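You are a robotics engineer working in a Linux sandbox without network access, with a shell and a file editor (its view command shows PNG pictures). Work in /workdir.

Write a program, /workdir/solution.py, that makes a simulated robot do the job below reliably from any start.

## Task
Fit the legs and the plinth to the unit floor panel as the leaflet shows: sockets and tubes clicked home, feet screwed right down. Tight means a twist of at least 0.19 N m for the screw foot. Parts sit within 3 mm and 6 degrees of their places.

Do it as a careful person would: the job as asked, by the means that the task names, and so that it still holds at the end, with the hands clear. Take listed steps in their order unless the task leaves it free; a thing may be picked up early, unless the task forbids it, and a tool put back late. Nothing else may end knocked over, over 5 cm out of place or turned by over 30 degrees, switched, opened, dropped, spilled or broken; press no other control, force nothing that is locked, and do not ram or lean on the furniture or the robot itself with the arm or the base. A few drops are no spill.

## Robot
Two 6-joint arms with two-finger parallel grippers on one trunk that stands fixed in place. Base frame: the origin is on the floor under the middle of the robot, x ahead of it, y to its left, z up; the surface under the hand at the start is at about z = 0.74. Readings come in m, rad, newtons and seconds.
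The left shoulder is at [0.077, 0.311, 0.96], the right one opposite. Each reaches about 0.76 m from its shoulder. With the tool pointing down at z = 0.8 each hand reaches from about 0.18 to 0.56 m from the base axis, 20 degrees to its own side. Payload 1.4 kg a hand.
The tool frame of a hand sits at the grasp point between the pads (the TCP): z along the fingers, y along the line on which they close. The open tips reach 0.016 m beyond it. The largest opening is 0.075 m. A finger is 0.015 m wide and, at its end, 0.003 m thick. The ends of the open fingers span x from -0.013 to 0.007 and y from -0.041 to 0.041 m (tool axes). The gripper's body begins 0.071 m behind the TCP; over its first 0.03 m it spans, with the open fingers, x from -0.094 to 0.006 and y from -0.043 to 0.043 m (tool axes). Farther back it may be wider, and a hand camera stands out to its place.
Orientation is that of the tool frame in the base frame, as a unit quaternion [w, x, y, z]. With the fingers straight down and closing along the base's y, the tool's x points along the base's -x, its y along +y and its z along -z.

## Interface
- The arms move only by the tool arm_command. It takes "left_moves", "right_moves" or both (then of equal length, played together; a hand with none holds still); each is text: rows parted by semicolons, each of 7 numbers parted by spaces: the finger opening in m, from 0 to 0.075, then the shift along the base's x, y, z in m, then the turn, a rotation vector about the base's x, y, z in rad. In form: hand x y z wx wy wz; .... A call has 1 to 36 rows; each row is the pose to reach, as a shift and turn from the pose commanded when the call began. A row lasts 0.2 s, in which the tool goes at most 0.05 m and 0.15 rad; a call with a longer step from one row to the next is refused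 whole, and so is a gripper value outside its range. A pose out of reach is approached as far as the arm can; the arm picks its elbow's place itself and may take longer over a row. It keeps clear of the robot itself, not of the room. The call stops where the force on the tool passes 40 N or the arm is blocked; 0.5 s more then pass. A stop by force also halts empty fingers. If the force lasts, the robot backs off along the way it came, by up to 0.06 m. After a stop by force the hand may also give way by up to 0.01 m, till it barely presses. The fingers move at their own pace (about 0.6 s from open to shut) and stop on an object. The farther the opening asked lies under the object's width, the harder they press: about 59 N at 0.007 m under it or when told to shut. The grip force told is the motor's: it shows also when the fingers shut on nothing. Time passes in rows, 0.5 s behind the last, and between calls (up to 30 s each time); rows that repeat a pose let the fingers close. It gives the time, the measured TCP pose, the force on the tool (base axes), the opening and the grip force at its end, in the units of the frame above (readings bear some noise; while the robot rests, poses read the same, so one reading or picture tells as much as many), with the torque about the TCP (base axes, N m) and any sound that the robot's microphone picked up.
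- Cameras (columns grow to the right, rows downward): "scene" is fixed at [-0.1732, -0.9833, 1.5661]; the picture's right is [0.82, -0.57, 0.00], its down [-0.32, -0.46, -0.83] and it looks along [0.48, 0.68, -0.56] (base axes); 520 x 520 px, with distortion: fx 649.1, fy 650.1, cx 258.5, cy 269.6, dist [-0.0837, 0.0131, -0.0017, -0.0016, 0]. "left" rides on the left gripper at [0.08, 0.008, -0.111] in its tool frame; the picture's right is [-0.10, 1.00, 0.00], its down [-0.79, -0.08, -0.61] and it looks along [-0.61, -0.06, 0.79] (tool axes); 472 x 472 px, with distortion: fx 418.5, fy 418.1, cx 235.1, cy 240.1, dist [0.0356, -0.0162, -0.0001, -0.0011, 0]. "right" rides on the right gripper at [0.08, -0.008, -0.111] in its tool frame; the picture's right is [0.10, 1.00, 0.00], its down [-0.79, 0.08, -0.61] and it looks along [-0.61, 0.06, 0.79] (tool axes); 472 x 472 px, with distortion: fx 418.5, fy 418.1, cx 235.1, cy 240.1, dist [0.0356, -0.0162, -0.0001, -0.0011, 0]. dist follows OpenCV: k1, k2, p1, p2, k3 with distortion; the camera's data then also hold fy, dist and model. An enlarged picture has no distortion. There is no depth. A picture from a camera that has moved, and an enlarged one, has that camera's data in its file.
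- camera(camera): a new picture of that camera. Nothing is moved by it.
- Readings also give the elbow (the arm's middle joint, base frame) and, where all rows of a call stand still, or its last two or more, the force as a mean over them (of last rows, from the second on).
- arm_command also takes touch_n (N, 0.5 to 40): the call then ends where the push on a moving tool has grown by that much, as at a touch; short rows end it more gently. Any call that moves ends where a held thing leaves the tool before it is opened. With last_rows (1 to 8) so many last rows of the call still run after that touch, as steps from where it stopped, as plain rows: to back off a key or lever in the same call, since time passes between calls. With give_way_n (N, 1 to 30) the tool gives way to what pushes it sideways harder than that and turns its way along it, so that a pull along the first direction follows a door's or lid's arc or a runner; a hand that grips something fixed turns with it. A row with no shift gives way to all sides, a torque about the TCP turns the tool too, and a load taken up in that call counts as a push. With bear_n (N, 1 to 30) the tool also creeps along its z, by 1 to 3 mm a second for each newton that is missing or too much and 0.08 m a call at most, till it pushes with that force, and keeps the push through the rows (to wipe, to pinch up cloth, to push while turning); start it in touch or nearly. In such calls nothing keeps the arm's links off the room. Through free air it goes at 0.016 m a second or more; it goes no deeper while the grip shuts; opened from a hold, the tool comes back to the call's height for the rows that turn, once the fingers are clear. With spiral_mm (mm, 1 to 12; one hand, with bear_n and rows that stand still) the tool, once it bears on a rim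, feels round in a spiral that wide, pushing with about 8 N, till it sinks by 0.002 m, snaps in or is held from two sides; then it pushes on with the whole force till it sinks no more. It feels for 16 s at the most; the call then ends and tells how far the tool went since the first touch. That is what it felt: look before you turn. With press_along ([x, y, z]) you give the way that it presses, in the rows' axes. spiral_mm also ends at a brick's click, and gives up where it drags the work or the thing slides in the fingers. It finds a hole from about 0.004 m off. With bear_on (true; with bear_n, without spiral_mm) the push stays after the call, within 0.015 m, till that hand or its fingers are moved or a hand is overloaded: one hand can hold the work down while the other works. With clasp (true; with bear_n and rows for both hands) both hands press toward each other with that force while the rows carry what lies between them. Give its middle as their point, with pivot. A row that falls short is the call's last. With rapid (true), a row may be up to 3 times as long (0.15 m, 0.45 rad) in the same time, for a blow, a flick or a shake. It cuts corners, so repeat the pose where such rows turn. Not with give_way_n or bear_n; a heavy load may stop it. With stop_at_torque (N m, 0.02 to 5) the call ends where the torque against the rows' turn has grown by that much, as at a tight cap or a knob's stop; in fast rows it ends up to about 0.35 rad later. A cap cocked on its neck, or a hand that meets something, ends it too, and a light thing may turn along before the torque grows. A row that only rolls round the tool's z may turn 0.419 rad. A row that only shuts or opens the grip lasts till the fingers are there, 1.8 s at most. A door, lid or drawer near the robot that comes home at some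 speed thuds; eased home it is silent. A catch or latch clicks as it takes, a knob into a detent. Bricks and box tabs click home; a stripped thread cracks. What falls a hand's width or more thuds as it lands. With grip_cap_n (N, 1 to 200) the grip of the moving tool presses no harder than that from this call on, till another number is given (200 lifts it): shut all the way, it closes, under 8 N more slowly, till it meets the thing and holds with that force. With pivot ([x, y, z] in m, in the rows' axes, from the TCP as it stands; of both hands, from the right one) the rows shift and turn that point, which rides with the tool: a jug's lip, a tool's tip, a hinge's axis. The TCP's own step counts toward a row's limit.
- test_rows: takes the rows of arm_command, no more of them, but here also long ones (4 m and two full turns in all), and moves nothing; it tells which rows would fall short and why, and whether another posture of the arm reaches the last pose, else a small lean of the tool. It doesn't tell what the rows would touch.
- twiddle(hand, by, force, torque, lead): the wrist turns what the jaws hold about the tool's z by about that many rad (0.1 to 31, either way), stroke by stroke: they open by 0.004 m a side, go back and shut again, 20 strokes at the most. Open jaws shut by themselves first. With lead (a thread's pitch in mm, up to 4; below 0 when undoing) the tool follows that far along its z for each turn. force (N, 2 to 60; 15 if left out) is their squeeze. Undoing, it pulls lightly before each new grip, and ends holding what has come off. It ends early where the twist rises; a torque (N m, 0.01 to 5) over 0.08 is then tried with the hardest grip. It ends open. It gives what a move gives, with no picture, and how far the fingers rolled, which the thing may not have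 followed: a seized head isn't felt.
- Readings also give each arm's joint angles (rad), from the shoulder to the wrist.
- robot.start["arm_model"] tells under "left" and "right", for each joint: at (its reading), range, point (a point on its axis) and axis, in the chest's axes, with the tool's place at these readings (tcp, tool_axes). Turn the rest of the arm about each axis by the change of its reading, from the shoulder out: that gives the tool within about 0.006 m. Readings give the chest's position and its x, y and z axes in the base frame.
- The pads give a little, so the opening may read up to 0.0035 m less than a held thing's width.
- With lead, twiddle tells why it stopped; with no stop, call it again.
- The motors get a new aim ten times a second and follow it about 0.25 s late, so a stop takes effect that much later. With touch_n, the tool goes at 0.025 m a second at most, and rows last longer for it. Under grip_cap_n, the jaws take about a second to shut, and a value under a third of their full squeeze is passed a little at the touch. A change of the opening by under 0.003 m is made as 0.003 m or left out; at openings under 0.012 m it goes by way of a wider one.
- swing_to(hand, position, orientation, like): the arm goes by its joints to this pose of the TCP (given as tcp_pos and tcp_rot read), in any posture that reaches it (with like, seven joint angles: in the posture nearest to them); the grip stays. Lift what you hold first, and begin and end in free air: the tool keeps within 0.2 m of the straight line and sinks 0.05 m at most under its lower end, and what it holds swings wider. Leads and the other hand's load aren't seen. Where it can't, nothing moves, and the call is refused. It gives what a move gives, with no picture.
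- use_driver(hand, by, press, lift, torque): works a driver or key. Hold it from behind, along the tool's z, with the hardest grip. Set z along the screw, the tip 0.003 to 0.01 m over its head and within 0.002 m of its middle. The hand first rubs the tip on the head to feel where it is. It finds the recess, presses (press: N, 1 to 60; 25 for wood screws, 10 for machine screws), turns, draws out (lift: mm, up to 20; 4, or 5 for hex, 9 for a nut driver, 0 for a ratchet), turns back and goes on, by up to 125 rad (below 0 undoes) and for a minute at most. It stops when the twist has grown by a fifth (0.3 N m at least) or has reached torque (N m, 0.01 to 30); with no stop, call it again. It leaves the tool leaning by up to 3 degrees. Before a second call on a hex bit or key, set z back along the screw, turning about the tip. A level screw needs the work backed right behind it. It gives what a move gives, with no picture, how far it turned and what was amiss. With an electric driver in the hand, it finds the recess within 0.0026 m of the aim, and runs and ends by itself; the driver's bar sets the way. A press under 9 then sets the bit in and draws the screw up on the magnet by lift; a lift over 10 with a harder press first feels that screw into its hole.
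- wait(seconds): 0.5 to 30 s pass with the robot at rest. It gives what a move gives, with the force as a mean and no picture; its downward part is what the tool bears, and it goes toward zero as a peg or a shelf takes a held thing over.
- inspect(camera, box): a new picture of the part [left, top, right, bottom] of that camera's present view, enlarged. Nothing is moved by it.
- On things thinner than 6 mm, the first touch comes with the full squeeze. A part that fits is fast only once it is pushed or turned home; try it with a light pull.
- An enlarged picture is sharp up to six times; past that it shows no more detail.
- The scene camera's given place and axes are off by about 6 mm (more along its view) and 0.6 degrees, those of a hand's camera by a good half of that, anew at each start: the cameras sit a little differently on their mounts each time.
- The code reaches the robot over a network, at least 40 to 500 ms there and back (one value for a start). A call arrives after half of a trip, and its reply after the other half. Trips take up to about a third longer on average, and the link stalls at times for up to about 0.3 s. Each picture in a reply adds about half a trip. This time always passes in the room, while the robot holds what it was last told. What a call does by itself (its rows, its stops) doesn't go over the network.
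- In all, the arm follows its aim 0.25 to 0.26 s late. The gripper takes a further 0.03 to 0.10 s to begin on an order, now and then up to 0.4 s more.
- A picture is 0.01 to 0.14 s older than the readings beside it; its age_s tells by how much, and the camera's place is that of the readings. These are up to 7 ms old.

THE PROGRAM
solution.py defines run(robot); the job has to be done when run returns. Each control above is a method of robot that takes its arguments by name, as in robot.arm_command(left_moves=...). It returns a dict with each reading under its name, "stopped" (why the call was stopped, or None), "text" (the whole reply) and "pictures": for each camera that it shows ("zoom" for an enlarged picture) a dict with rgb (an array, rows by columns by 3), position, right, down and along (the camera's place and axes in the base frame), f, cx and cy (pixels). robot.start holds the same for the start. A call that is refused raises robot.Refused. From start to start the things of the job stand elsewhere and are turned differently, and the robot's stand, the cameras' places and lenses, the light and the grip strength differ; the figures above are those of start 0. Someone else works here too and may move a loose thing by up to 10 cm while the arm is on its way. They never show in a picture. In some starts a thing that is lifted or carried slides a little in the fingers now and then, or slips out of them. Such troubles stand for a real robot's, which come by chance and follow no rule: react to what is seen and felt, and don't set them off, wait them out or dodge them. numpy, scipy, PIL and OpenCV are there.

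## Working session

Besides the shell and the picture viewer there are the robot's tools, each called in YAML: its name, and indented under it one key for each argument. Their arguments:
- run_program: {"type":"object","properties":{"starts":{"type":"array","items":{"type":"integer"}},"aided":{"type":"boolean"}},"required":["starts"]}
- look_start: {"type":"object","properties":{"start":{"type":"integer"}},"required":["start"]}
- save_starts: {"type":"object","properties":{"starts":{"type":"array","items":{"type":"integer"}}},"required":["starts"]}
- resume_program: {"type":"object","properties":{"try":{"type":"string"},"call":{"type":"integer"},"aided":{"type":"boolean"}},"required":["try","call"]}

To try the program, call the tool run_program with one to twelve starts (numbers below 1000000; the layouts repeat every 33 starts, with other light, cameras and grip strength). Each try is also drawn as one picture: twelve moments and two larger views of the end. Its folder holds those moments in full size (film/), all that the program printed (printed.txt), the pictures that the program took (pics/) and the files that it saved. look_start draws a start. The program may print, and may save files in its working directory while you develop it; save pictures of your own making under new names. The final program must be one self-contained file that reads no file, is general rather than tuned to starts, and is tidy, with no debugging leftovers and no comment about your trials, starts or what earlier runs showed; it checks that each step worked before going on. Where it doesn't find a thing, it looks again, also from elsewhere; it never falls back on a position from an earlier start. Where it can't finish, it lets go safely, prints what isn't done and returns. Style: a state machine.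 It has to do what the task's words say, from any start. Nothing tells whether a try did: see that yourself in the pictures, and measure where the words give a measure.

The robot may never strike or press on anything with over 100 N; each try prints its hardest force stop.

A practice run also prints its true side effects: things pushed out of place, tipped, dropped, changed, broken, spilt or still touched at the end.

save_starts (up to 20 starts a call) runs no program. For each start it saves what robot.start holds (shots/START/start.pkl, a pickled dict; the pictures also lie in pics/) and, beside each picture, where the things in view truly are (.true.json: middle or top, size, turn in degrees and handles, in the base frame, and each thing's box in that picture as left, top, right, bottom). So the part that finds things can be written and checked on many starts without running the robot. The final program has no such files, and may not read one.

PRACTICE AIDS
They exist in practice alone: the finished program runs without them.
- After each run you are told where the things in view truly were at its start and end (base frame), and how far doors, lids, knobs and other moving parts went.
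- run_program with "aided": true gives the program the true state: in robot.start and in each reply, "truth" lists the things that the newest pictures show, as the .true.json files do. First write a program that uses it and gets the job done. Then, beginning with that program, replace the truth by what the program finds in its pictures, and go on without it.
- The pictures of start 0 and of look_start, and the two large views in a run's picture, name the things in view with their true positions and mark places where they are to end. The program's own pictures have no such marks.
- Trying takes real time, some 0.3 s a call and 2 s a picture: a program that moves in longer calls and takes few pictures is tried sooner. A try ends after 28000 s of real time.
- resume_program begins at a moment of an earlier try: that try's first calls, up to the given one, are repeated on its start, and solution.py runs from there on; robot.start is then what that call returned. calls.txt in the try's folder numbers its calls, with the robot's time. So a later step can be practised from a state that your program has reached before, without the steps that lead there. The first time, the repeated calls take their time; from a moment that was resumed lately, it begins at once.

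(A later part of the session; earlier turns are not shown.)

```bash
cd /workdir && cat src/72_fitting.py src/20_arm.py; cat dev/build.sh; ls dev
```

```text
# ---------------------------------------------------------------- seating a part

CUP = Kind("socket in the panel", "black", SOCKET.pieces[1:])
POST = Kind("socket with its tube", "black", CUP.pieces + [Drum(16, 20, 104.8)])


class Search:
    """Where to try for a hole, given the places at which a pin did not go in."""

    def __init__(self, spread, capture=0.0016):
        self.spread, self.capture, self.misses = spread, capture, []

    def best(self, expected=(0, 0), doubt=0.0):
        off = np.stack(np.meshgrid(*[np.arange(-26, 27) * 0.0005] * 2, indexing="ij"), -1)
        odds = np.exp(-0.5 * np.sum(off * (off @ np.linalg.inv(doubt + np.eye(2) * self.spread ** 2)), -1)) + 0.01
        for miss in self.misses:
            odds *= 1 - 0.8 * np.exp(-(norm(expected + off - miss) / self.capture) ** 4)
        return expected + off.reshape(-1, 2)[np.argmax(cv2.GaussianBlur(odds, (0, 0), 2))]


class Fitting:
    """Brings a hand's load into its seat, while the other hand's camera watches from the side.

    mouth: where the holding arm's readings have the load's tip as it enters the seat. doubt: the covariance of that.
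    """

    def __init__(self, rig, arm, hole, tool):
        self.rig, self.arm, self.hole, self.part, self.watcher = rig, arm, hole, arm.load, None
        self.kind, self.depth, self.clicks_before = arm.load.kind, SEATS[arm.load.kind][1], rig.clicks
        self.end = shift(z=self.kind.corners[:, 2].min())
        self.turn = inverse(rig.seat(self.kind, hole)) @ tool @ self.part.pose
        self.mouth, self.doubt = self.modelled_mouth(), np.diag([0.005, 0.005, 0.002]) ** 2

    def modelled_mouth(self):
        return origin(self.rig.seat(self.kind, self.hole) @ self.end) + self.depth * UP

    @property
    def tip(self):
        return origin(self.arm.tool @ self.part.pose @ self.end)

    @property
    def sunk(self):
        return self.mouth[2] - self.tip[2]

    @property
    def clicked(self):
        return self.rig.clicks > self.clicks_before

    def tool_at(self, height, spot=None):
        """The tool pose with the load upright and its tip so high over the mouth, or over another spot."""
        pose = self.rig.seat(self.kind, self.hole) @ self.turn
        pose[:3, 3] = np.append(self.mouth[:2] if spot is None else spot, self.mouth[2] + height)
        return pose @ inverse(self.part.pose @ self.end)

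    def believe(self, mouth, doubt):
        """Weighs a new measure of the mouth against the ones before; one that is far off counts less."""
        news = mouth - self.mouth
        doubt = doubt * max(1.0, news @ np.linalg.solve(self.doubt + doubt, news) / 8)
        gain = self.doubt @ np.linalg.inv(self.doubt + doubt)
        self.mouth, self.doubt = self.mouth + gain @ news, self.doubt - gain @ self.doubt + np.eye(3) * 0.0003 ** 2

    def sight(self, views):
        """Measures the way from the load's tip to the mouth in views from one place. Returns whether the seat showed.

        The watcher's views also tell where the panel lies and how the load leans.
        """
        rig, arm, tip, aside = self.rig, self.arm, self.tip, views[0].arm is self.watcher
        load, leeway = Thing(self.kind, arm.tool @ self.part.pose), [0.003, 0.003, 0.002, 0.002, 0.002, 0.008]
        around = [hand_as_thing(arm)] * aside + [thing for thing in rig.things if thing.kind.tone in ("black", "grey")
                                                 and (thing.kind is CLIP or thing not in rig.fitted(hole=self.hole))]
        if aside:
            panel = best_fit(views[:1], PANEL, rig.panel.pose, leeway, around + rig.fitted() + [load], self.modelled_mouth())
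            say("  panel", (between(rig.panel.pose, panel.pose) * 1e3).round(1), panel.matched, round(panel.share, 2))  # dev
            if panel.share > 0.5 and panel.matched > 70:
                rig.place_panel(panel.pose)
        base, mouth = rig.panel, self.modelled_mouth()
        if self.kind is not SOCKET:
            base = Thing(CUP if self.kind is TUBE else POST, rig.seat(SOCKET, self.hole))
        seat = best_fit(views, base.kind, base.pose, leeway, around + [load], mouth)
        held = best_fit(views, self.kind, load.pose, [0.003] * 3 + [0.015] * 3, around + [base] * (base is not rig.panel), tip)
        seen_tip, seen_mouth = origin(held.pose @ self.end), place(seat.pose @ inverse(base.pose), mouth[None])[0]
        before = self.mouth  # dev
        shows = seat.share > 0.4 and seat.matched > 11
        if shows and held.share > 0.3:
            ray = unit(tip - origin(views[0].pose))
            self.believe(tip + seen_mouth - seen_tip,
                         seat.doubt + held.doubt + np.eye(3) * 0.0004 ** 2 + np.outer(ray, ray) * 0.005 ** 2)
            if aside:
                self.part.pose = inverse(arm.tool) @ moved(held.pose, tip - seen_tip)
        say("  sight", "side" if aside else "own ", "seat", seat.matched, round(seat.share, 2), "held", held.matched, round(held.share, 2), (between(load.pose, held.pose)[3:] / DEG).round(1), "meas", ((tip + seen_mouth - seen_tip - before) * 1e3).round(1), "upd", ((self.mouth - before) * 1e3).round(1), "sd", (np.sqrt(np.diag(self.doubt)) * 1e3).round(1))  # dev
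        for view in views: keep(("side" if aside else "own") + str(views.index(view)), view, [Thing(base.kind, seat.pose), Thing(self.kind, held.pose)])  # dev
        return shows

    def watch(self):
        return bool(self.watcher) and self.sight([self.rig.look(self.watcher), self.rig.look(self.watcher, self.tip)])

    def post_watcher(self):
        """Takes the other hand to where it sees tip and mouth across the holder's line of sight, and is not in the way."""
        rig, arm, watcher = self.rig, self.arm, self.rig.other(self.arm)
        watcher.opening = OPEN
        tools = np.array([arm.tool, self.tool_at(-self.depth), way_out(self.tool_at(HOVER), 0)[1]])
        things = rig.things + [arm_as_thing(arm, joints) for joints in arm.solve(tools)[0]]
        postures = viewpoints(watcher, self.mouth, (0.22, 0.48), things, 5000, (0.0, -0.22), 0.012)
        cameras = watcher.forward(postures) @ watcher.mount
        sights = self.mouth - origin(cameras)
        merits = (norm(np.cross(unit(sights), unit(self.mouth - origin(arm.tool @ arm.mount)))) - 1.5 * norm(sights)
                  - 4 * (unit(sights)[:, 2] + 0.6) ** 2)
        rings = place(YAWS[::4], np.array([(0.016, 0, 0), (0.028, 0, 0.012), (0.02, 0, -0.015)])).reshape(-1, 3)
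        points = np.vstack([self.mouth + rings, self.tip + rings, place(rig.panel.pose, 1.4 * HOLES)])
        solid = [hand_as_thing(arm)] + [thing for thing in rig.things if thing.kind in (TUBE, FOOT, PLINTH)
                                        and thing not in rig.fitted(hole=self.hole)]
        best = sorted(np.argsort(-merits)[:60], key=lambda k: -merits[k]
                      - 2 * rig.latest[watcher.name].would_show(cameras[k], points, solid).mean())
        for joints in postures[best[:3]]:
            if rig.can_travel(watcher, joints):
                rig.travel(watcher, joints, alone=False)
                self.watcher = watcher
                return

    def aloft(self):
        """Joint angles that hold the load over its seat, so that both can be seen."""
        joints, room = self.arm.solve(np.array([self.tool_at(height) for height in (0.022, 0.017, 0.012)]))
        return joints[np.argmax(np.minimum(room, 0.02))]

    def feel_in(self):
        """Looks, dabs the load on the rim and slides it there toward the hole, over and over, until it sinks in."""
        rig, arm, search = self.rig, self.arm, Search(0.0013)
        rig.travel(arm, self.aloft())
        self.post_watcher()
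        for _ in range(8):
            own = sight_load(rig, arm)
            if not any([self.watch(), self.sight([own])]):
                raise Setback("the panel is not where it was")
            aim = search.best(self.mouth[:2], self.doubt[:2, :2])
            rig.slide(arm, self.tool_at(HOVER, aim), step=0.006)
            say("  hover", ((self.tip[:2] - aim) * 1e3).round(1), arm.lag.round(1))  # dev
            arm.push = np.zeros(6)
            for slid in range(3):
                rig.slide(arm, self.tool_at(-0.008 - 0.001 * slid, aim), step=0.004)
                if 0.002 < self.sunk < 0.006:
                    self.watch()
                say("  peck" if not slid else "  slide", "aim", ((aim - self.mouth[:2]) * 1e3).round(1), "at", ((self.tip - self.mouth)[:2] * 1e3).round(1), "sunk", round(self.sunk * 1e3, 1), arm.force)  # dev
                if self.clicked or self.sunk > 0.0045 and norm((self.tip - self.mouth)[:2]) < 0.01:
                    return
                if self.sunk > 0.0045:
                    break
                if self.sunk < 0.0018:
                    self.believe(self.tip, np.diag([1.0, 1.0, 0.001]) ** 2)
                    search.misses.append(self.tip[:2])
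                wish = search.best(self.mouth[:2], self.doubt[:2, :2])
                aim = aim + wish - self.tip[:2] + 0.0015 * unit(wish - self.tip[:2])
            rig.slide(arm, self.tool_at(HOVER, self.tip[:2]), step=0.005, hold=0)
            arm.push = None
            rig.slide(arm, arm.forward(self.aloft()))
        raise Setback(f"the {self.kind.name} did not go in")

    def press(self, tool, force):
        """Pushes the load straight down."""
        arm = self.arm
        arm.push = np.r_[-force * UP, np.cross(origin(tool @ self.part.pose) - origin(tool), -force * UP)]
        self.rig.move({arm: arm.solve(tool)[0]})
        say("  press", force, "sunk", round(self.sunk * 1e3, 1), "lean", round(lean_of(arm.tool @ arm.load.pose) / DEG, 1), arm.force)  # dev

    def send_home(self):
        """Lowers the load, presses it until it clicks if it is one that does, and lets go; a foot is left on its thread."""
        rig, arm, part, spot = self.rig, self.arm, self.part, self.tip[:2]
        short = THREAD_LENGTH * (self.kind is FOOT)
        rig.park(rig.other(arm))
        if self.kind in (CLIP, FOOT):
            rig.slide(arm, self.tool_at(short - self.depth - 0.004, spot), step=0.008)
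            say("  lowered", round((self.sunk - self.depth + short) * 1e3, 1), arm.force)  # dev
            seated = self.sunk > 0.93 * (self.depth - short) - 0.002
        else:
            tool = self.tool_at(-self.depth, spot)
            rig.slide(arm, tool, step=0.005)
            for force in (10, 16, 21, 25, 29, 33):
                if not self.clicked:
                    self.press(tool, force)
            self.press(tool, 0)
            seated = self.clicked
        if not seated:
            rig.slide(arm, self.tool_at(HOVER, spot), step=0.008)
            raise Setback(f"the {self.kind.name} did not go home")
        seat = rig.seat(self.kind, self.hole)
        part.pose = moved(seat @ spin("z", heading(inverse(seat) @ arm.tool @ part.pose)), short * UP)
        part.seat, part.home = (self.kind, self.hole), self.kind is not FOOT
        rig.things.append(part)
        let_go(rig, arm, opening_for(arm.held_width), LIFT if self.kind is FOOT else self.depth + HOVER)
        verdict(rig, arm, part)  # dev
# ---------------------------------------------------------------- the arms

UPPER_ARM = 0.264
FOREARM = np.array([0.245, 0.06])
WRIST = 0.074
HAND = shift(0.1663, 0, -0.044) @ spin("y", np.pi / 2)
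LOWEST = np.array([-2.0, -1.0, -1.5, -1.536, -1.536, -2.059])
HIGHEST = np.array([2.0, 2.0, 1.45, 1.536, 1.536, 2.059])
STIFFNESS = np.array([80.0, 80.0, 80.0, 10.0, 10.0, 10.0])
OPEN = 0.075


class Arm:
    """Kinematics of one arm, and the gap between its readings, its commands and where it truly is.

    The links lie off the readings by an offset, by sag under their weight and by play in the gears.
    aim is the command that stands. The readings trail it by a droop and by up to a dead band; lag says how much of
    that (-1 to 1) is taken up, and more is a push on something. push is the force and torque that the tool is to
    put on what it touches.
    """

    GEAR_PLAY = np.array([0.14, 0.09, 0.03, 0.0, 0.07, 0.02]) * DEG
    FRICTION = np.array([0.38, 0.3, 0.55, 0.68, 0.72, 0.74]) * DEG
    LOAD_FRICTION = np.array([0, 0.125, 0.08, 0.45, 0.8, 0]) * DEG
    DROOP_GAIN = np.array([0.05, 0.35, 0.45, 0.5, 0.15, 0.1])

    def __init__(self, name, start):
        self.name = name
        self.side = 1 if name == "left" else -1
        self.base = np.array([0.06, 0.3 * self.side, 0.96])
        self.offset, self.droop, self.stiction = np.zeros(6), np.zeros(6), np.ones(6)
        self.flex = np.array([0.05, 0.05, 0.05, 1.0, 0.7, 0.7]) * DEG
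        self.opening = OPEN
        self.load, self.held_width = None, 0.0
        self.push = None
        self.note(start)
        self.aim, self.unsure = self.read, np.full(6, 0.1)
        self.given_mount = inverse(self.forward(self.read)) @ camera_pose(start["pictures"][name])
        self.mount = self.given_mount

    def note(self, reply):
        q = reply[self.name + "_joint angles"]
        self.read = np.array([-self.side * q[0], q[1], q[3] - np.pi / 2, q[4],
                              self.side * (q[5] - np.pi / 2), -self.side * q[6]])
        self.force = np.array(reply[self.name + "_force"])
        self.torque = np.array(reply[self.name + "_ft_torque"])
        self.width = reply[self.name + "_gripper_width"]

    def links(self, joints):
        """The frames behind each joint, and the tool's."""
        q = np.moveaxis(joints, -1, 0)
        steps = [shift(*self.base) @ spin("z", q[0]), shift(0.02) @ spin("y", q[1]),
                 shift(z=UPPER_ARM) @ spin("y", q[2]), shift(FOREARM[0], 0, FOREARM[1]) @ spin("y", q[3]),
                 shift(WRIST) @ spin("z", q[4]), spin("x", q[5]), HAND]
        return list(itertools.accumulate(steps, np.matmul))

    def forward(self, joints):
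        return self.links(joints)[-1]

    def solve(self, tool):
        """Joint angles for tool poses, and how far (rad) they keep from all limits; below 0: out of reach."""
        wrist = tool @ inverse(HAND)
        x, y, z = np.moveaxis(origin(wrist) - self.base, -1, 0)
        swing = np.arctan2(y, x)
        m = spin("z", -swing) @ wrist
        pitch = np.arctan2(-m[..., 2, 0], m[..., 0, 0])
        pitch = np.where(pitch < -2, pitch + 2 * np.pi, pitch)
        out, rise = np.hypot(x, y) - 0.02 - WRIST * np.cos(pitch), z + WRIST * np.sin(pitch)
        span, fore = np.hypot(out, rise), norm(FOREARM)
        at_shoulder = np.arccos(np.clip((UPPER_ARM ** 2 + span ** 2 - fore ** 2) / (2 * UPPER_ARM * span), -1, 1))
        at_wrist = np.arccos(np.clip((fore ** 2 + span ** 2 - UPPER_ARM ** 2) / (2 * fore * span), -1, 1))
        shoulder = np.pi / 2 - np.arctan2(rise, out) - at_shoulder
        slope = np.arctan2(FOREARM[1], FOREARM[0]) - np.arctan2(rise, out) + at_wrist
        joints = np.stack([swing, shoulder, slope - shoulder, pitch - slope, np.arcsin(np.clip(m[..., 1, 0], -1, 1)),
                           np.arctan2(-m[..., 1, 2], m[..., 1, 1])], -1)
        read = joints - self.offset
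        room = np.minimum(read - LOWEST, HIGHEST - read).min(-1)
        room = np.minimum(room, 1.4 - np.abs(joints[..., 4]))
        return joints, np.minimum(room, 8 * (UPPER_ARM + fore - span))

    def gravity(self, joints):
        links = self.links(joints)
        weights = [(origin(links[2]), 1.15), (origin(links[3]), 0.75), (origin(links[4]), 0.55),
                   (origin(links[5]) + 0.06 * axis_of(links[5], "x"), 0.7)]
        moments = [sum(np.sum(axis_of(links[j], axis) * np.cross(at - origin(links[j]), -9.81 * mass * UP), -1)
                       for at, mass in weights[min(max(j - 1, 0), 3):]) for j, axis in enumerate("zyyyzx")]
        return np.stack(moments, -1)

    def moments(self, joints, push):
        """The joint torques that make the tool push with a force and a torque."""
        links = self.links(joints)
        return np.stack([np.sum(axis_of(link, axis) * (np.cross(origin(links[-1]) - origin(link), push[:3]) + push[3:]), -1)
                         for link, axis in zip(links, "zyyyzx")], -1)

    def bias(self, joints):
        return self.offset + self.flex * self.gravity(joints)

    def band(self, joints):
        return self.stiction * (self.FRICTION + self.LOAD_FRICTION * np.abs(self.gravity(joints)))

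    def slack(self, lag):
        return -self.GEAR_PLAY * np.clip(lag, -1, 1)

    def true(self, read, lag):
        strain = self.flex * STIFFNESS * self.band(read) * (lag - np.clip(lag, -1.3, 1.3))
        return read + self.bias(read + self.offset) + self.slack(lag) - strain

    @property
    def joints(self):
        return self.true(self.read, self.lag)

    @property
    def tool(self):
        return self.forward(self.joints)

    @property
    def lag(self):
        return (self.aim - self.read - self.droop) / self.band(self.read)

    @property
    def span(self):
        """How far the fingers will be apart."""
        return self.width if self.load else self.opening

    def aims(self, path):
        """Commands that take the links along a path of true joint angles, and the lag at each."""
        joints = np.vstack([self.joints, path])
        wanted = joints - self.bias(joints)
        lags = [np.clip(self.lag, -1.3, 1.3)]
        for step in np.diff(wanted, axis=0):
            lags.append(np.clip(lags[-1] + step / (0.08 * DEG), np.minimum(lags[-1], -1), np.maximum(lags[-1], 1)))
        lags = np.array(lags)
        aims = wanted - self.slack(lags) + lags * self.band(wanted) + self.droop
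        if self.push is not None:
            aims += (1 / STIFFNESS + self.flex) * self.moments(joints, self.push)
        aims[0] = self.aim
        return aims, lags

    def observe(self, reply, aim, lag):
        """Takes the readings after a command, and learns from the joints that it dragged through free air.

        After a stop (no aim) the robot commands about the pose it has got to.
        """
        before = self.read
        self.note(reply)
        if aim is None:
            self.aim, self.unsure = self.read, np.full(6, 0.8)
            return
        self.aim = aim
        dragged = (np.abs(self.read - before) > 0.3 * DEG) & (np.abs(lag) > 0.95) & (self.push is None)
        miss = dragged * (self.lag - np.sign(lag))
        if np.abs(miss).max() > 2.5:
            self.unsure = np.full(6, 0.8)
        self.aim = aim - self.unsure * miss * self.band(self.read)
        miss = (1 - self.unsure) * np.clip(miss, -1, 1)
        self.droop = self.droop + self.DROOP_GAIN * miss * self.band(self.read)
        self.stiction = self.stiction * (1 + 0.05 * miss * np.sign(lag))
        self.unsure = np.maximum(self.unsure / (1 + dragged * self.unsure), 0.04)


def drive(robot, paths, hold=2, **options):
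    """Sends arms along paths of true joint angles (of equal length) and returns the last reply."""
    plans = {arm: np.hstack(arm.aims(np.atleast_2d(path))) for arm, path in paths.items()}
    needs = []
    for arm, plan in plans.items():
        tools = arm.forward(plan[:, :6])
        steps = between(tools[:-1], tools[1:])
        needs += [norm(steps[:, :3]) / 0.045, norm(steps[:, 3:]) / 0.135]
    counts = np.max(needs, 0).astype(int) + 1
    ticks = np.concatenate([[0]] + [k + np.arange(1, n + 1) / n for k, n in enumerate(counts)] + [[len(counts)] * hold])
    plans = {arm: np.array([np.interp(ticks, np.arange(len(plan)), column) for column in plan.T]).T
             for arm, plan in plans.items()}
    for first in range(0, len(ticks) - 1, 36):
        last = min(first + 36, len(ticks) - 1)
        moves = {}
        for arm, plan in plans.items():
            tools = arm.forward(plan[first:last + 1, :6])
            moves[arm.name + "_moves"] = as_rows(arm.opening, between(tools[0], tools[1:]))
        reply = robot.arm_command(**moves, **options)
        unknown = reply["stopped"] or "out of reach" in reply["text"] or "bear_n" in options
        for arm, plan in plans.items():
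            arm.observe(reply, None if unknown else plan[last, :6], plan[last, 6:])
        if reply["stopped"]:
            break
    return reply


def as_rows(opening, twists):
    return "; ".join(" ".join(f"{value:.5f}" for value in (opening, *twist)) for twist in twists)


def camera_pose(picture):
    pose = shift(*picture["position"])
    pose[:3, :3] = Rotation.from_matrix(np.c_[picture["right"], picture["down"], picture["along"]]).as_matrix()
    return pose
#!/bin/bash
# usage: build.sh final | build.sh [experiment.py ...]   (env CK=checkpoint, STOP=python expr)
cd /workdir
if [ "$1" = final ]; then python3 - <<'P'
import glob
t='\n\n'.join(open(f).read() for f in sorted(glob.glob('src/*.py')))
open('solution.py','w').write(''.join(l for l in t.splitlines(True) if not l.rstrip().endswith('# dev')))
P
else (for f in src/*.py; do cat $f; echo; done; cat dev/harness.py; echo "CK='$CK'; STOP='''${STOP:-False}'''; KEEP=${KEEP:-True}"; for f in "$@"; do cat dev/$f; done) > solution.py; fi
python3 -m py_compile solution.py
base.py
build.sh
cal0.py
cal1.py
cal2.py
cal_0.pkl
cal_17.pkl
cal_6.pkl
e1.py
e2.py
e3.py
e4.py
e5.py
e6.py
ed.py
ff.py
ff2.py
fr1.py
harness.py
j1.py
j2.py
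j3.py
jl.py
kin.py
kin0.py
layouts.py
lg.py
lib.py
mont.py
p.py
pk.py
pk2.py
pl.sh
q.py
r1.py
r2.py
r3.py
r4.py
r5.py
reach.py
s.sh
see.py
shape.py
st.py
sv.py
t1.py
t2.py
t3.py
t4.py
t5.py
tone.py
tone2.py
tr.sh
x1.py
x10.py
x2.py
x20.py
x21.py
x22.py
x3.py
x30.py
x4.py
x40.py
x41.py
x5.py
x6.py
x7.py
x8.py
x9.py
```

```bash
cd /workdir && sed -n 95,286p src/40_vision.py; cat dev/harness.py; cat dev/ed.py
```

```text
            pixels = self.project(place(pose, piece.corners))
            ring = cv2.convexHull(pixels.astype(np.float32), clockwise=False, returnPoints=False)[:, 0]
            ring = np.append(ring, ring[0])
            sides = np.diff(pixels[ring], axis=0)
            run = np.append(0, np.cumsum(norm(sides)))
            marks = np.arange(spacing / 2, run[-1], max(spacing, run[-1] / 160))
            points.append(np.array([np.interp(marks, run, column) for column in piece.corners[ring].T]).T)
            sides = sides[np.searchsorted(run, marks) - 1]
            normals.append(sides[:, ::-1] * (1, -1) / norm(sides)[:, None])
        points, normals = np.vstack(points), np.vstack(normals)
        beside = self.project(place(pose, points)) + 2.5 * normals
        free = self.sample(beside[None], self.silhouette([Thing(kind, pose)]), 255)[0] == 0
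        return points[free], normals[free], np.full(free.sum(), kind.tone)

    def folds(self, box, pose):
        """The same for the upright edge between two faces of a box, if both are in sight."""
        eye = place(inverse(pose), origin(self.pose)[None])[0] - box.centre
        count = 40 * np.all(np.abs(eye[:2]) > box.half[:2] + 0.02)
        points = box.centre + box.half * (np.sign(eye) * (1, 1, 0) + np.outer(np.linspace(-0.95, 0.95, count), UP))
        along = self.project(place(pose, points + 1e-3 * UP)) - self.project(place(pose, points))
        return points, unit(along[:, ::-1] * (1, -1)), np.full(count, "fold")

    def board_outline(self, kind, pose):
        """The top edges of a wooden board, and the rims of the panel's holes."""
        half, eye = kind.pieces[0].half, place(inverse(pose), origin(self.pose)[None])[0]
        points, along, outward, tones = [], [], [], []
        for axis, sign in itertools.product((0, 1), (1, -1)):
            out, run = sign * np.eye(3)[axis], np.eye(3)[1 - axis]
            beyond = eye @ out - half[axis]
            banded = kind is PANEL and out[1] > 0
            if banded or not 0 < beyond < 0.03:
                points += list(out * half + np.linspace(-0.96, 0.96, 40)[:, None] * run * half)
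                along, outward = along + [run] * 40, outward + [out] * 40
                tones += ["crease" if banded or beyond > 0 else "wood"] * 40
        for hole, angle in itertools.product(HOLES if kind is PANEL else (), np.arange(20) * np.pi / 10):
            spoke = np.array([np.cos(angle), np.sin(angle), 0])
            points.append(hole + HOLE_RADIUS * spoke)
            along, outward, tones = along + [np.cross(UP, spoke)], outward + [-spoke], tones + ["hole"]
        points = np.array(points)
        pixels, ahead, outside = (self.project(place(pose, points + 1e-4 * np.array(step))) for step in (0, along, outward))
        normals = (ahead - pixels)[:, ::-1] * (1, -1)
        normals *= (np.sign(np.sum((outside - pixels) * normals, 1)) / (norm(normals) + 1e-12))[:, None]
        return points, normals, np.array(tones)

    def edges(self, pixels, normals, tones, reach, hidden):
        """How far along each normal an edge of that tone lies, and whether there is one within reach."""
        pitch = max(0.5, reach / 20)
        steps = pitch * np.arange(-int(reach / pitch) - 7, int(reach / pitch) + 8)
        lines = pixels[:, None] + steps[:, None] * normals[:, None]
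        light, warmth = self.tones(self.sample(lines))
        covered = self.sample(lines, hidden, 255) > 0
        tint = light * (1 - np.exp(-warmth))
        light_in, warm_in, light_out, warm_out = light[:, :-12], warmth[:, :-12], light[:, 12:], warmth[:, 12:]
        dark_in, navy_out = (light_in < 0.5) & (warm_in < 0.15), (warm_out < warm_in - 0.2) & (warm_out < -0.4)
        styles = [(["black"], -light / 0.04, dark_in & (light_out > 1.3 * light_in)),
                  (["black"], tint / 0.06, dark_in & (warm_in > -0.5) & navy_out),
                  (["wood"], tint / 0.04, (warm_in > 0.25) & (warm_out < warm_in - 0.15) & (light_out > 0.4)),
                  (["crease", "hole"] if reach <= 8 else ["crease"], light / 0.05, warm_in > 0.25),
                  (["grey"], -tint / 0.015, (warm_in < -0.07) & (warm_in > -0.55) & (warm_out > warm_in + 0.07)),
                  (["grey"], light / 0.04, (warm_in < 0) & (warm_out < warm_in - 0.08) & (warm_out < -0.3)),
                  (["navy"], -light / 0.05, (warm_in < -0.1) & (light_in < 0.6)
                   & ((warm_out > warm_in + 0.12) | (light_out > 1.5 * light_in + 0.1))),
                  (["navy"], -warmth / 0.12, (warm_in < -0.25) & (warm_out > warm_in + 0.2) & (light_out < light_in + 0.1))]
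        for sign in (1, -1):
            shade = sign * np.log(light + 0.05) / 0.1
            styles += [(["pale"], shade, (warm_in < 0.1) & (warm_in > -0.5)), (["fold"], shade, np.maximum(warm_in, warm_out) < 0.1)]
        score = np.zeros(light_in.shape)
        for names, signal, likely in styles:
            score = np.maximum(score, (signal[:, 4:-8] - signal[:, 8:-4]) * likely * np.isin(tones, names)[:, None])
        score[covered[:, :-12] | covered[:, 12:] | covered[:, 6:-6]] = 0
        steps, rows = steps[6:-6], np.arange(len(pixels))
        best = np.argmax(score * np.exp(-0.5 * (steps / reach) ** 2), 1).clip(1, len(steps) - 2)
        before, peak, after = score[rows, best - 1], score[rows, best], score[rows, best + 1]
        fine = np.clip(0.5 * (before - after) / np.minimum(before - 2 * peak + after, -1e-9), -1, 1)
        offsets = steps[best] + pitch * fine
        return offsets, (peak > 1) & (np.abs(offsets) < reach), ~covered[:, len(steps) // 2 + 6]


class Fit:
    """The pose at which a thing's outline lies on the edges in some views.

    spread: how far the start pose may be off, as shifts along and turns about the base's axes at the pivot.
    share: how much of the outline in sight lies on edges. doubt: the covariance of the pivot's place.
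    """

    def __init__(self, views, kind, start, spread, reaches=(12, 6, 3, 2), others=(), pivot=None):
        pivot = Thing(kind, start).middle if pivot is None else pivot
        spread, twist = np.array(spread, float), np.zeros(6)
        masks = [view.hidden(others) for view in views]
        self.pose, self.matched, self.share, self.information = start, 0, 0.0, np.zeros((6, 6))
        for reach in reaches:
            slopes, misses, shown = [np.zeros((0, 6))], [np.zeros(0)], 0
            for view, mask in zip(views, masks):
                points, normals, tones = view.outline(kind, self.pose)
                if len(points):
                    points = place(self.pose, points)
                    offsets, found, visible = view.edges(view.project(points), normals, tones, reach, mask)
                    slopes.append(self.slopes(view, points, normals, pivot + twist[:3])[found])
                    misses.append(offsets[found])
                    shown += visible.sum()
            slopes, misses, step = np.vstack(slopes) * spread, np.concatenate(misses), np.zeros(6)
            scale = 0.3 + reach / 6
            for _ in range(4):
                weights = 0.25 / (scale ** 2 + (misses - slopes @ step) ** 2)
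                normal = slopes.T @ (slopes * weights[:, None])
                step = np.linalg.solve(normal + np.eye(6), slopes.T @ (weights * misses) - twist / (spread + 1e-12))
            self.pose = twisted(self.pose, step * spread, pivot + twist[:3])
            twist += step * spread
            self.matched = int(np.sum(np.abs(misses - slopes @ step) < 1.2))
            self.share, self.shown = self.matched / max(shown, 20), shown
            self.information = normal / (np.outer(spread, spread) + 1e-24)
            self.doubt = (np.linalg.inv(normal + np.eye(6)) * np.outer(spread, spread))[:3, :3]

    @staticmethod
    def slopes(view, points, normals, pivot):
        """How far the points move along their normals in the picture, for each part of a twist."""
        seen = (points - origin(view.pose)) @ view.pose[:3, :3]
        push = np.c_[normals, -np.sum(normals * seen[:, :2], 1) / seen[:, 2]] * view.focal / seen[:, 2:]
        push = push @ view.pose[:3, :3].T
        return np.c_[push, np.cross(points - pivot, push)]


def best_fit(views, kind, start, spread, others=(), pivot=None):
    """A Fit from close by, unless one from farther off explains clearly more of the pictures."""
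    near = Fit(views, kind, start, spread, (8, 4, 2, 2), others, pivot)
    far = [Fit(views, kind, start, 2.5 * np.array(spread), reaches + (16, 10, 6, 3, 2), others, pivot)
           for reaches in ((24,), (48, 36, 24))]
    return max([near] + far, key=lambda fit: fit.matched + 10 * (fit is near))


class Map:
    """A raster at some height over the table, onto which views are laid as if all they show lay at that height."""

    def __init__(self, cell, height, middle=(0.53, 0.0), half=(0.38, 0.8)):
        self.cell, self.height = cell, height
        self.xs, self.ys = (middle[k] + cell * np.arange(-round(half[k] / cell), round(half[k] / cell) + 1) for k in (0, 1))
        self.points = np.stack(np.meshgrid(self.xs, self.ys, height, indexing="ij"), -1)[:, :, 0]

    def lay(self, view, things=()):
        """The colours, and what is in sight."""
        pixels = view.project(self.points)
        return view.sample(pixels), view.sample(pixels, view.hidden(things), 255) == 0

    def shadow(self, view, things):
        """What the things cover, seen from the view."""
        mask, eye = np.zeros(self.points.shape[:2], np.uint8), origin(view.pose)
        for thing in things:
            for piece in thing.kind.pieces:
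                rays = place(thing.pose, piece.corners) - eye
                cells = (eye + rays * (self.height - eye[2]) / np.minimum(rays[:, 2:], -0.01) - self.points[0, 0]) / self.cell
                hull = cv2.convexHull(np.ascontiguousarray(cells[:, 1::-1], np.float32))
                cv2.fillConvexPoly(mask, np.round(hull * 16).astype(np.int32), 1, shift=4)
        return mask

    def match(self, evidence, half, turns):
        """Score and pose of the rectangle that has most evidence inside and least around it."""
        count = int((norm(half) + 0.02) / self.cell)
        x, y = np.meshgrid(*[self.cell * np.arange(-count, count + 1)] * 2, indexing="ij")
        best = (-np.inf, None)
        for turn in turns:
            beyond = np.maximum(np.abs(x * np.cos(turn) + y * np.sin(turn)) - half[0],
                                np.abs(y * np.cos(turn) - x * np.sin(turn)) - half[1])
            inside, rim = beyond < 0, (beyond > 0) & (beyond < 0.015)
            stencil = (0.7 * inside / inside.sum() - 0.3 * rim / rim.sum()).astype(np.float32)
            scores = cv2.filter2D(evidence.astype(np.float32), -1, stencil, borderType=cv2.BORDER_CONSTANT)
            i, j = np.unravel_index(np.argmax(scores), scores.shape)
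            if scores[i, j] > best[0]:
                best = (scores[i, j], shift(self.xs[i], self.ys[j]) @ spin("z", turn))
        return best

    def wood(self, views, things=()):
        """From 1 where the views show wood to -1 where they show bare table."""
        total, count = 0.0, 0.01
        for view in views:
            rgb, seen = self.lay(view, things)
            light, warmth = view.tones(rgb)
            telling = seen & (light > 0.35) & (warmth > -0.12)
            total, count = total + telling * np.clip((warmth - 0.22) * 8, -1, 1), count + telling
        return total / count


def colour_cast(views):
    """How warm the bare table looks to the camera of these views."""
    table, tones = Map(0.008, TABLE, (0.5, 0), (0.16, 0.5)), []
    for view in views:
        rgb, seen = table.lay(view)
        light, warmth = view.tones(rgb)
        tones.append(warmth[seen & (light > 0.55)] + view.cast)
    tones = np.concatenate(tones)
    levels = np.arange(-0.3, 0.9, 0.01)
    near = [np.mean(np.abs(tones[:, None] - levels - above) < within, 0) for above, within in ((0, 0.04), (0.47, 0.12))]
    return float(levels[np.argmax(near[0] * (near[1] + 0.02))])

# ================================================================ DEV HARNESS
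import pickle, time, os, sys, traceback
np.set_printoptions(precision=4, suppress=True, linewidth=170)
class Spy:
    def __init__(s, robot):
        s.r = robot; s.start = robot.start; s.Refused = robot.Refused; s.log = []; s.truth = robot.start.get('truth'); s.clock = robot.start.get('clock', 0); s.n0 = 0; s.pics = 0
    def __getattr__(s, name):
        if name.startswith('__'): raise AttributeError(name)
        def call(**kw):
            r = getattr(s.r, name)(**kw)
            d = {k: v for k, v in r.items() if k != 'pictures'}
            s.log.append((name, kw, d)); s.clock = r.get('clock', s.clock); s.reply = r
            if r.get('truth'): s.truth = r['truth']
            if r.get('stopped') or 'out of reach' in r['text'] or 'heard' in r['text']:
                say('  !', name, r.get('stopped'), '|', ' '.join(l for l in r['text'].split('\n') if not l.startswith(('left_', 'right_', 'chest', 'clock', 'left joints', 'right joints')))[:300])
            return r
        return call
    @property
    def n(s): return s.n0 + len(s.log)
SPY = None
def say(*a):
    if SPY is None: return print(*a)
    line = f'[{SPY.n} {SPY.clock:.0f}s] ' + ' '.join(f'{x:.4f}' if isinstance(x, (float, np.floating)) else str(x) for x in a)
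    with open('trace.txt', 'a') as f: f.write(line + '\n')
class Pk(pickle.Pickler):
    def persistent_id(s, o):
        if isinstance(o, Spy): return ('spy',)
        if isinstance(o, np.ndarray) and o.dtype == np.uint8 and o.size > 1e5:
            import hashlib; h = hashlib.md5(o.tobytes()).hexdigest(); f = f'/workdir/cache/{h}.png'
            if not os.path.exists(f): cv2.imwrite(f, o)
            return ('im', f)
        if isinstance(o, type) and o.__name__ in globals() and globals()[o.__name__] is o: return ('g', o.__name__)
        if isinstance(o, Kind):
            for k, v in globals().items():
                if v is o: return ('g', k)
class Un(pickle.Unpickler):
    def persistent_load(s, p): return SPY if p[0] == 'spy' else cv2.imread(p[1], -1) if p[0] == 'im' else globals().get(p[1], Drum)
def dump(o, name):
    with open(name, 'wb') as f: Pk(f).dump(o)
def undump(name):
    with open(name, 'rb') as f: return Un(f).load()
def dev_run(robot, body):
    global SPY
    SPY = Spy(robot); t = time.process_time()
    try: body(SPY)
    except Exception: say(traceback.format_exc()); print(traceback.format_exc()[-600:])
    finally:
        pickle.dump(SPY.log, open('log.pkl', 'wb')); say('cpu', time.process_time() - t)
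def true_things(truth, name): return [t for t in truth if name in t['name']]
HOLDER_ = HOLDER
def things_from_truth(truth, panel):
    tp = true_things(truth, 'panel')[0]
    M = panel @ inverse(shift(*tp['centre'][:2], 0.758) @ spin('z', tp['yaw'] * DEG)); out = []
    for t in truth:
        kind = {'leg socket': SOCKET, 'leg tube': TUBE, 'screw foot': FOOT, 'plinth clip': CLIP, 'short navy plinth': PLINTH, 'leg parts holder': HOLDER_}.get(t['name'])
        if kind is None: continue
        T = M @ shift(*t['centre']) @ spin('z', t['yaw'] * DEG) @ spin('y', t['tilt'] * DEG) @ shift(*-kind.middle)
        out.append(Thing(kind, T))
    return out

KEEP = False
def keep(name, view, things):
    if SPY is not None and KEEP: dump((view, things), f'v_{SPY.n:04d}_{name}.pkl')
def verdict(rig, arm, part):
    if not SPY.truth: return
    rig.look(arm); tp = true_things(SPY.truth, 'panel')
    if tp: SPY.tp = tp[0]
    tp = getattr(SPY, 'tp', None)
    if tp is None: return
    P = shift(*tp['centre'][:2], 0.758) @ spin('z', tp['yaw'] * DEG); want = place(inverse(rig.panel.pose), part.middle[None])[0]
    c = [(norm(place(inverse(P), np.array([t['centre']]))[0] - want), t) for t in SPY.truth if part.kind.name in t['name']]
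    if c:
        t = min(c, key=lambda a: a[0])[1]; say('  TRUE', t['name'], ((place(inverse(P), np.array([t['centre']]))[0] - want) * 1e3).round(1), 'yaw', round(t['yaw'] - tp['yaw']), 'tilt', t['tilt'], 'panel', tp['centre'][:2], tp['yaw'])
def describe(c):
    sk = lambda g: f"{np.degrees(np.arcsin(abs(g[0,1]))):.0f}"
    return ' | '.join(f"{a.name} x{g[0][0,3]:.2f} h{g[0][2,3]:.3f} t{lean_of(g[0]@spin('x',np.pi))/DEG:.0f} m{sk(g[0])}>{sk(g[-1])} blind{blindness(a,g[-1]):.1f}" for a, (_, g, _) in c.holds.items()) + f' cost {c.cost:.1f} z{c.way[0,2,3]:.2f} {"final" if c.final else "rest"}'
def job_body(robot):
    if CK:
        mine = os.path.basename(os.getcwd()).split('_')[1]
        job, robot.n0 = undump('/workdir/runs/' + [c for c in CK.split() if mine + '/' in c][0])
        job.setbacks = dict.fromkeys(STEPS, 0); job.plans = dict.fromkeys(STEPS, 0); pass
    else: job = Job(robot)
    job_loop(job, robot)
def job_loop(job, robot):
    while job.state != 'done':
        if job.state in ('choose', 'survey', 'recover', 'hang_plinth', 'check_plinth'): dump((job, robot.n), f'ck_{robot.n:04d}_{job.state}.pkl')
        if eval(STOP): break
        job.advance()
def run(robot): dev_run(robot, job_body)
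def sub(f,a,b):
    f='/workdir/src/'+f if '/' not in f else f
    s=open(f).read(); assert s.count(a)==1,(f,s.count(a),a); open(f,'w').write(s.replace(a,b))
def cut(f,a,b,new):
    f='/workdir/src/'+f if '/' not in f else f
    s=open(f).read(); i=s.index(a); j=s.index(b,i) if b else len(s); open(f,'w').write(s[:i]+new+s[j:])
```

```bash
cd /workdir && grep -n "CARRY" runs/039_start58/trace.txt | head; awk '/CARRY/{f=1} f' runs/039_start58/trace.txt | cut -c1-190 | head -60
```

```text
439:[864 1780s] CARRY right x0.14 h0.076 t68 m45>25 blind0.2 | left x-0.15 h0.077 t64 m10>10 blind0.0 cost 6.9 z0.80 final
541:[1047 2077s] CARRY right x0.15 h0.076 t40 m10>10 blind0.0 | left x-0.15 h0.090 t56 m10>10 blind0.0 cost 2.4 z0.80 final
[864 1780s] CARRY right x0.14 h0.076 t68 m45>25 blind0.2 | left x-0.15 h0.077 t64 m10>10 blind0.0 cost 6.9 z0.80 final
[867 1789s]   board right [-1.  2. -0. -0. 16.  7.] 131 0.6900
[869 1794s]   board left [-2. -0. -7.  4. 18. 12.] 141 0.6600
[876 1808s]   shut [(0.039, 0.0381, array([  0.,  -0.,   1.,  -5., -12.,   1.])), (0.0187, 0.0197, array([-1., -2.,  1., -6., -2., -7.]))]
[877 1809s]   clasped [(0.0393, array([ 0.,  0.,  0., -6., -9.,  1.])), (0.0185, array([ -2.,  -2.,   1.,  -9.,   2., -10.]))]
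[879 1810s]   TRUE short navy plinth [-1.4  0.3  1.8] yaw 22 tilt 0 panel [0.443, -0.101] -95.0000
[881 1816s]   carried [0.0335, 0.0182] [ -2.  -1.  -2. -29.  -1.   3.]
[882 1816s]   TRUE short navy plinth [-2.  -1.1  0.6] yaw 18 tilt 1 panel [0.443, -0.101] -95.0000
[883 1818s]   carried [0.0302, 0.0174] [  0.  -1.  11.  12. -21.  12.]
[884 1818s]   TRUE short navy plinth [-10.8  -3.7 -36.6] yaw 15 tilt 2 panel [0.443, -0.101] -95.0000
[885 1820s]   carried [0.0281, 0.0172] [  1.  -1.  11.  -0. -26.  20.]
[886 1820s]   TRUE short navy plinth [-10.5  -2.7 -37.5] yaw 11 tilt 3 panel [0.443, -0.101] -95.0000
[887 1822s]   carried [0.0257, 0.0174] [-4. -1.  5.  9.  0. 13.]
[888 1822s]   TRUE short navy plinth [-11.9  -1.6 -36.6] yaw 7 tilt 2 panel [0.443, -0.101] -95.0000
[889 1824s]   carried [0.0234, 0.0174] [-4. -1.  5.  7. -5. 14.]
[890 1824s]   TRUE short navy plinth [-12.6  -1.2 -39. ] yaw 3 tilt 2 panel [0.443, -0.101] -95.0000
[891 1826s]   settle [ -2.3   0.4  11.8  26.8 -12.2  16. ] [0.0237, 0.0172]
[892 1827s]   settle [  2.7  -1.   10.9  23.4 -21.2   4.5] [0.0234, 0.0174]
[893 1828s]   settle [  5.2  -1.4  10.2  18.7 -25.4   2.9] [0.0237, 0.0172]
[895 1829s]   board left [-11.   5.   0.   8.   2. -17.] 48 0.2300
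[896 1829s]   board right [ 5.  1. -3. -4. -5. 22.] 33 0.1400
[896 1829s] SETBACK hang_plinth the plinth has shifted in the fingers
[897 1833s]   settle [  7.2  -1.    9.8  20.7 -35.9   4.4] [0.0239, 0.0172]
[898 1834s]   settle [  7.3  -2.2   7.9   4.3 -36.5   3.2] [0.0239, 0.0172]
[899 1836s]   settle [ 2.1 -1.1  1.3 -3.8 -3.1  0.8] [0.0234, 0.0164]
[900 1836s]   board left [-4. 13. -1.  3. 14.  7.] 74 0.4400
[901 1836s]   board right [ 4. 19. -4. -1. 21.  6.] 75 0.3100
[901 1836s]   leg 0 [ 0.5  5.3 -6.3 27.9 -6.6 -0.1] 93 0.7800
[901 1836s]   eyes [-3.6 -0.2 -6.1  0.   0. ] [2.  0.5 0.7 5.  5. ] pins off [[-9.5, 8.2, 19.2], [-7.2, 9.5, 13.4]]
[902 1836s]   TRUE short navy plinth [-13.4  11.9  -0. ] yaw 2 tilt 1 panel [0.443, -0.101] -95.0000
[903 1840s]   settle [  5.2   6.4   7.   17.6  -8.1 -11.5] [0.0231, 0.0161]
[904 1841s]   settle [  4.4   5.6   6.1   8.7  -7.7 -15. ] [0.0226, 0.0161]
[905 1843s]   settle [  4.6   3.7   4.3 -10.4 -23.8 -11.3] [0.0221, 0.0161]
[907 1845s]   board left [ -2.   8.  -7.  -5. -35. -33.] 63 0.3700
[908 1845s]   board right [ 4.  6. -2.  1. -5. 26.] 78 0.3300
[908 1845s] SETBACK hang_plinth the plinth has shifted in the fingers
[909 1848s]   settle [ -5.9  -1.6  -8.2 -54.1   9.3  -5.3] [0.0216, 0.0161]
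[910 1850s]   settle [ -7.7  -3.9  -8.6 -51.7  34.9   6.9] [0.0216, 0.0164]
[911 1851s]   settle [ -6.8  -2.9  -6.9 -33.4  32.5   6.6] [0.0216, 0.0164]
[913 1852s]   board left [ -2.   7.  -5.  -1.  -5. -15.] 62 0.3900
[914 1852s]   board right [ 2.  5. -8.  0. 22. 18.] 92 0.4000
[914 1852s]   leg 1 [ 1.2 -1.4 -0.5 -1.4  2.1  0. ] 35 0.4100
[914 1852s]   eyes [ 0.9  0.   0.   1.4 -0.5] [2.5 5.  5.  0.6 1. ] pins off [[-5.8, 8.6, -2.4], [-3.6, 10.7, 3.2]]
[915 1852s]   TRUE short navy plinth [-4.4 12.7  2. ] yaw 2 tilt 1 panel [0.443, -0.101] -95.0000
[916 1856s]   settle [ -0.6  -7.8  -7.7 -23.7   7.4 -10.4] [0.0213, 0.0164]
[917 1857s]   settle [-2.3 -1.9 -3.5  7.8  9.  -9.6] [0.0213, 0.0164]
[918 1858s]   settle [-0.7  0.8 -3.9  0.7  7.4  4.2] [0.0213, 0.0164]
[920 1860s]   board left [  0.   0.  -2.  -0. -35.  -8.] 58 0.3700
[921 1860s]   board right [  1.   1.  -5.  -6. -15.   4.] 101 0.4600
[921 1860s]   leg 1 [ -3.7  -2.3  -1.9 -22.    5.4   0. ] 72 0.8500
[921 1860s]   eyes [ 1.2  0.   0.  -3.3 -2. ] [2.3 5.  5.  0.6 0.9] pins off [[-4.1, 0.9, -0.5], [-1.8, 7.6, 0.8]]
[922 1860s]   TRUE short navy plinth [1.9 6.  8. ] yaw 1 tilt 4 panel [0.441, -0.099] -94.0000
[923 1863s]   settle [-4.3  2.6  0.3 50.3 14.2 16.3] [0.0213, 0.0161]
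[924 1864s]   settle [ -5.    1.8  -2.6 -15.3  23.1   6.9] [0.0213, 0.0161]
[925 1866s]   settle [  5.    0.5   6.2  33.4 -15.3 -14.6] [0.0208, 0.0164]
[927 1869s]   peck 0 [0. 0.] [[-0.7, -4.7, -10.5], [1.5, -1.6, -2.3]] [ True False]
[929 1872s]   settle [ -2.1  -0.7  -2.4 -23.1   7.6   7.7] [0.0205, 0.0161]
[930 1873s]   settle [-4.3  0.5 -3.7 -0.2 12.2  2. ] [0.0205, 0.0161]
[931 1874s]   settle [-1.9  0.7 -1.4  1.6  9.6  2.6] [0.0205, 0.0161]
[933 1878s]   peck 1 [0. 0.] [[-2.4, -3.4, -11.7], [-0.2, 3.3, -3.4]] [ True False]
```

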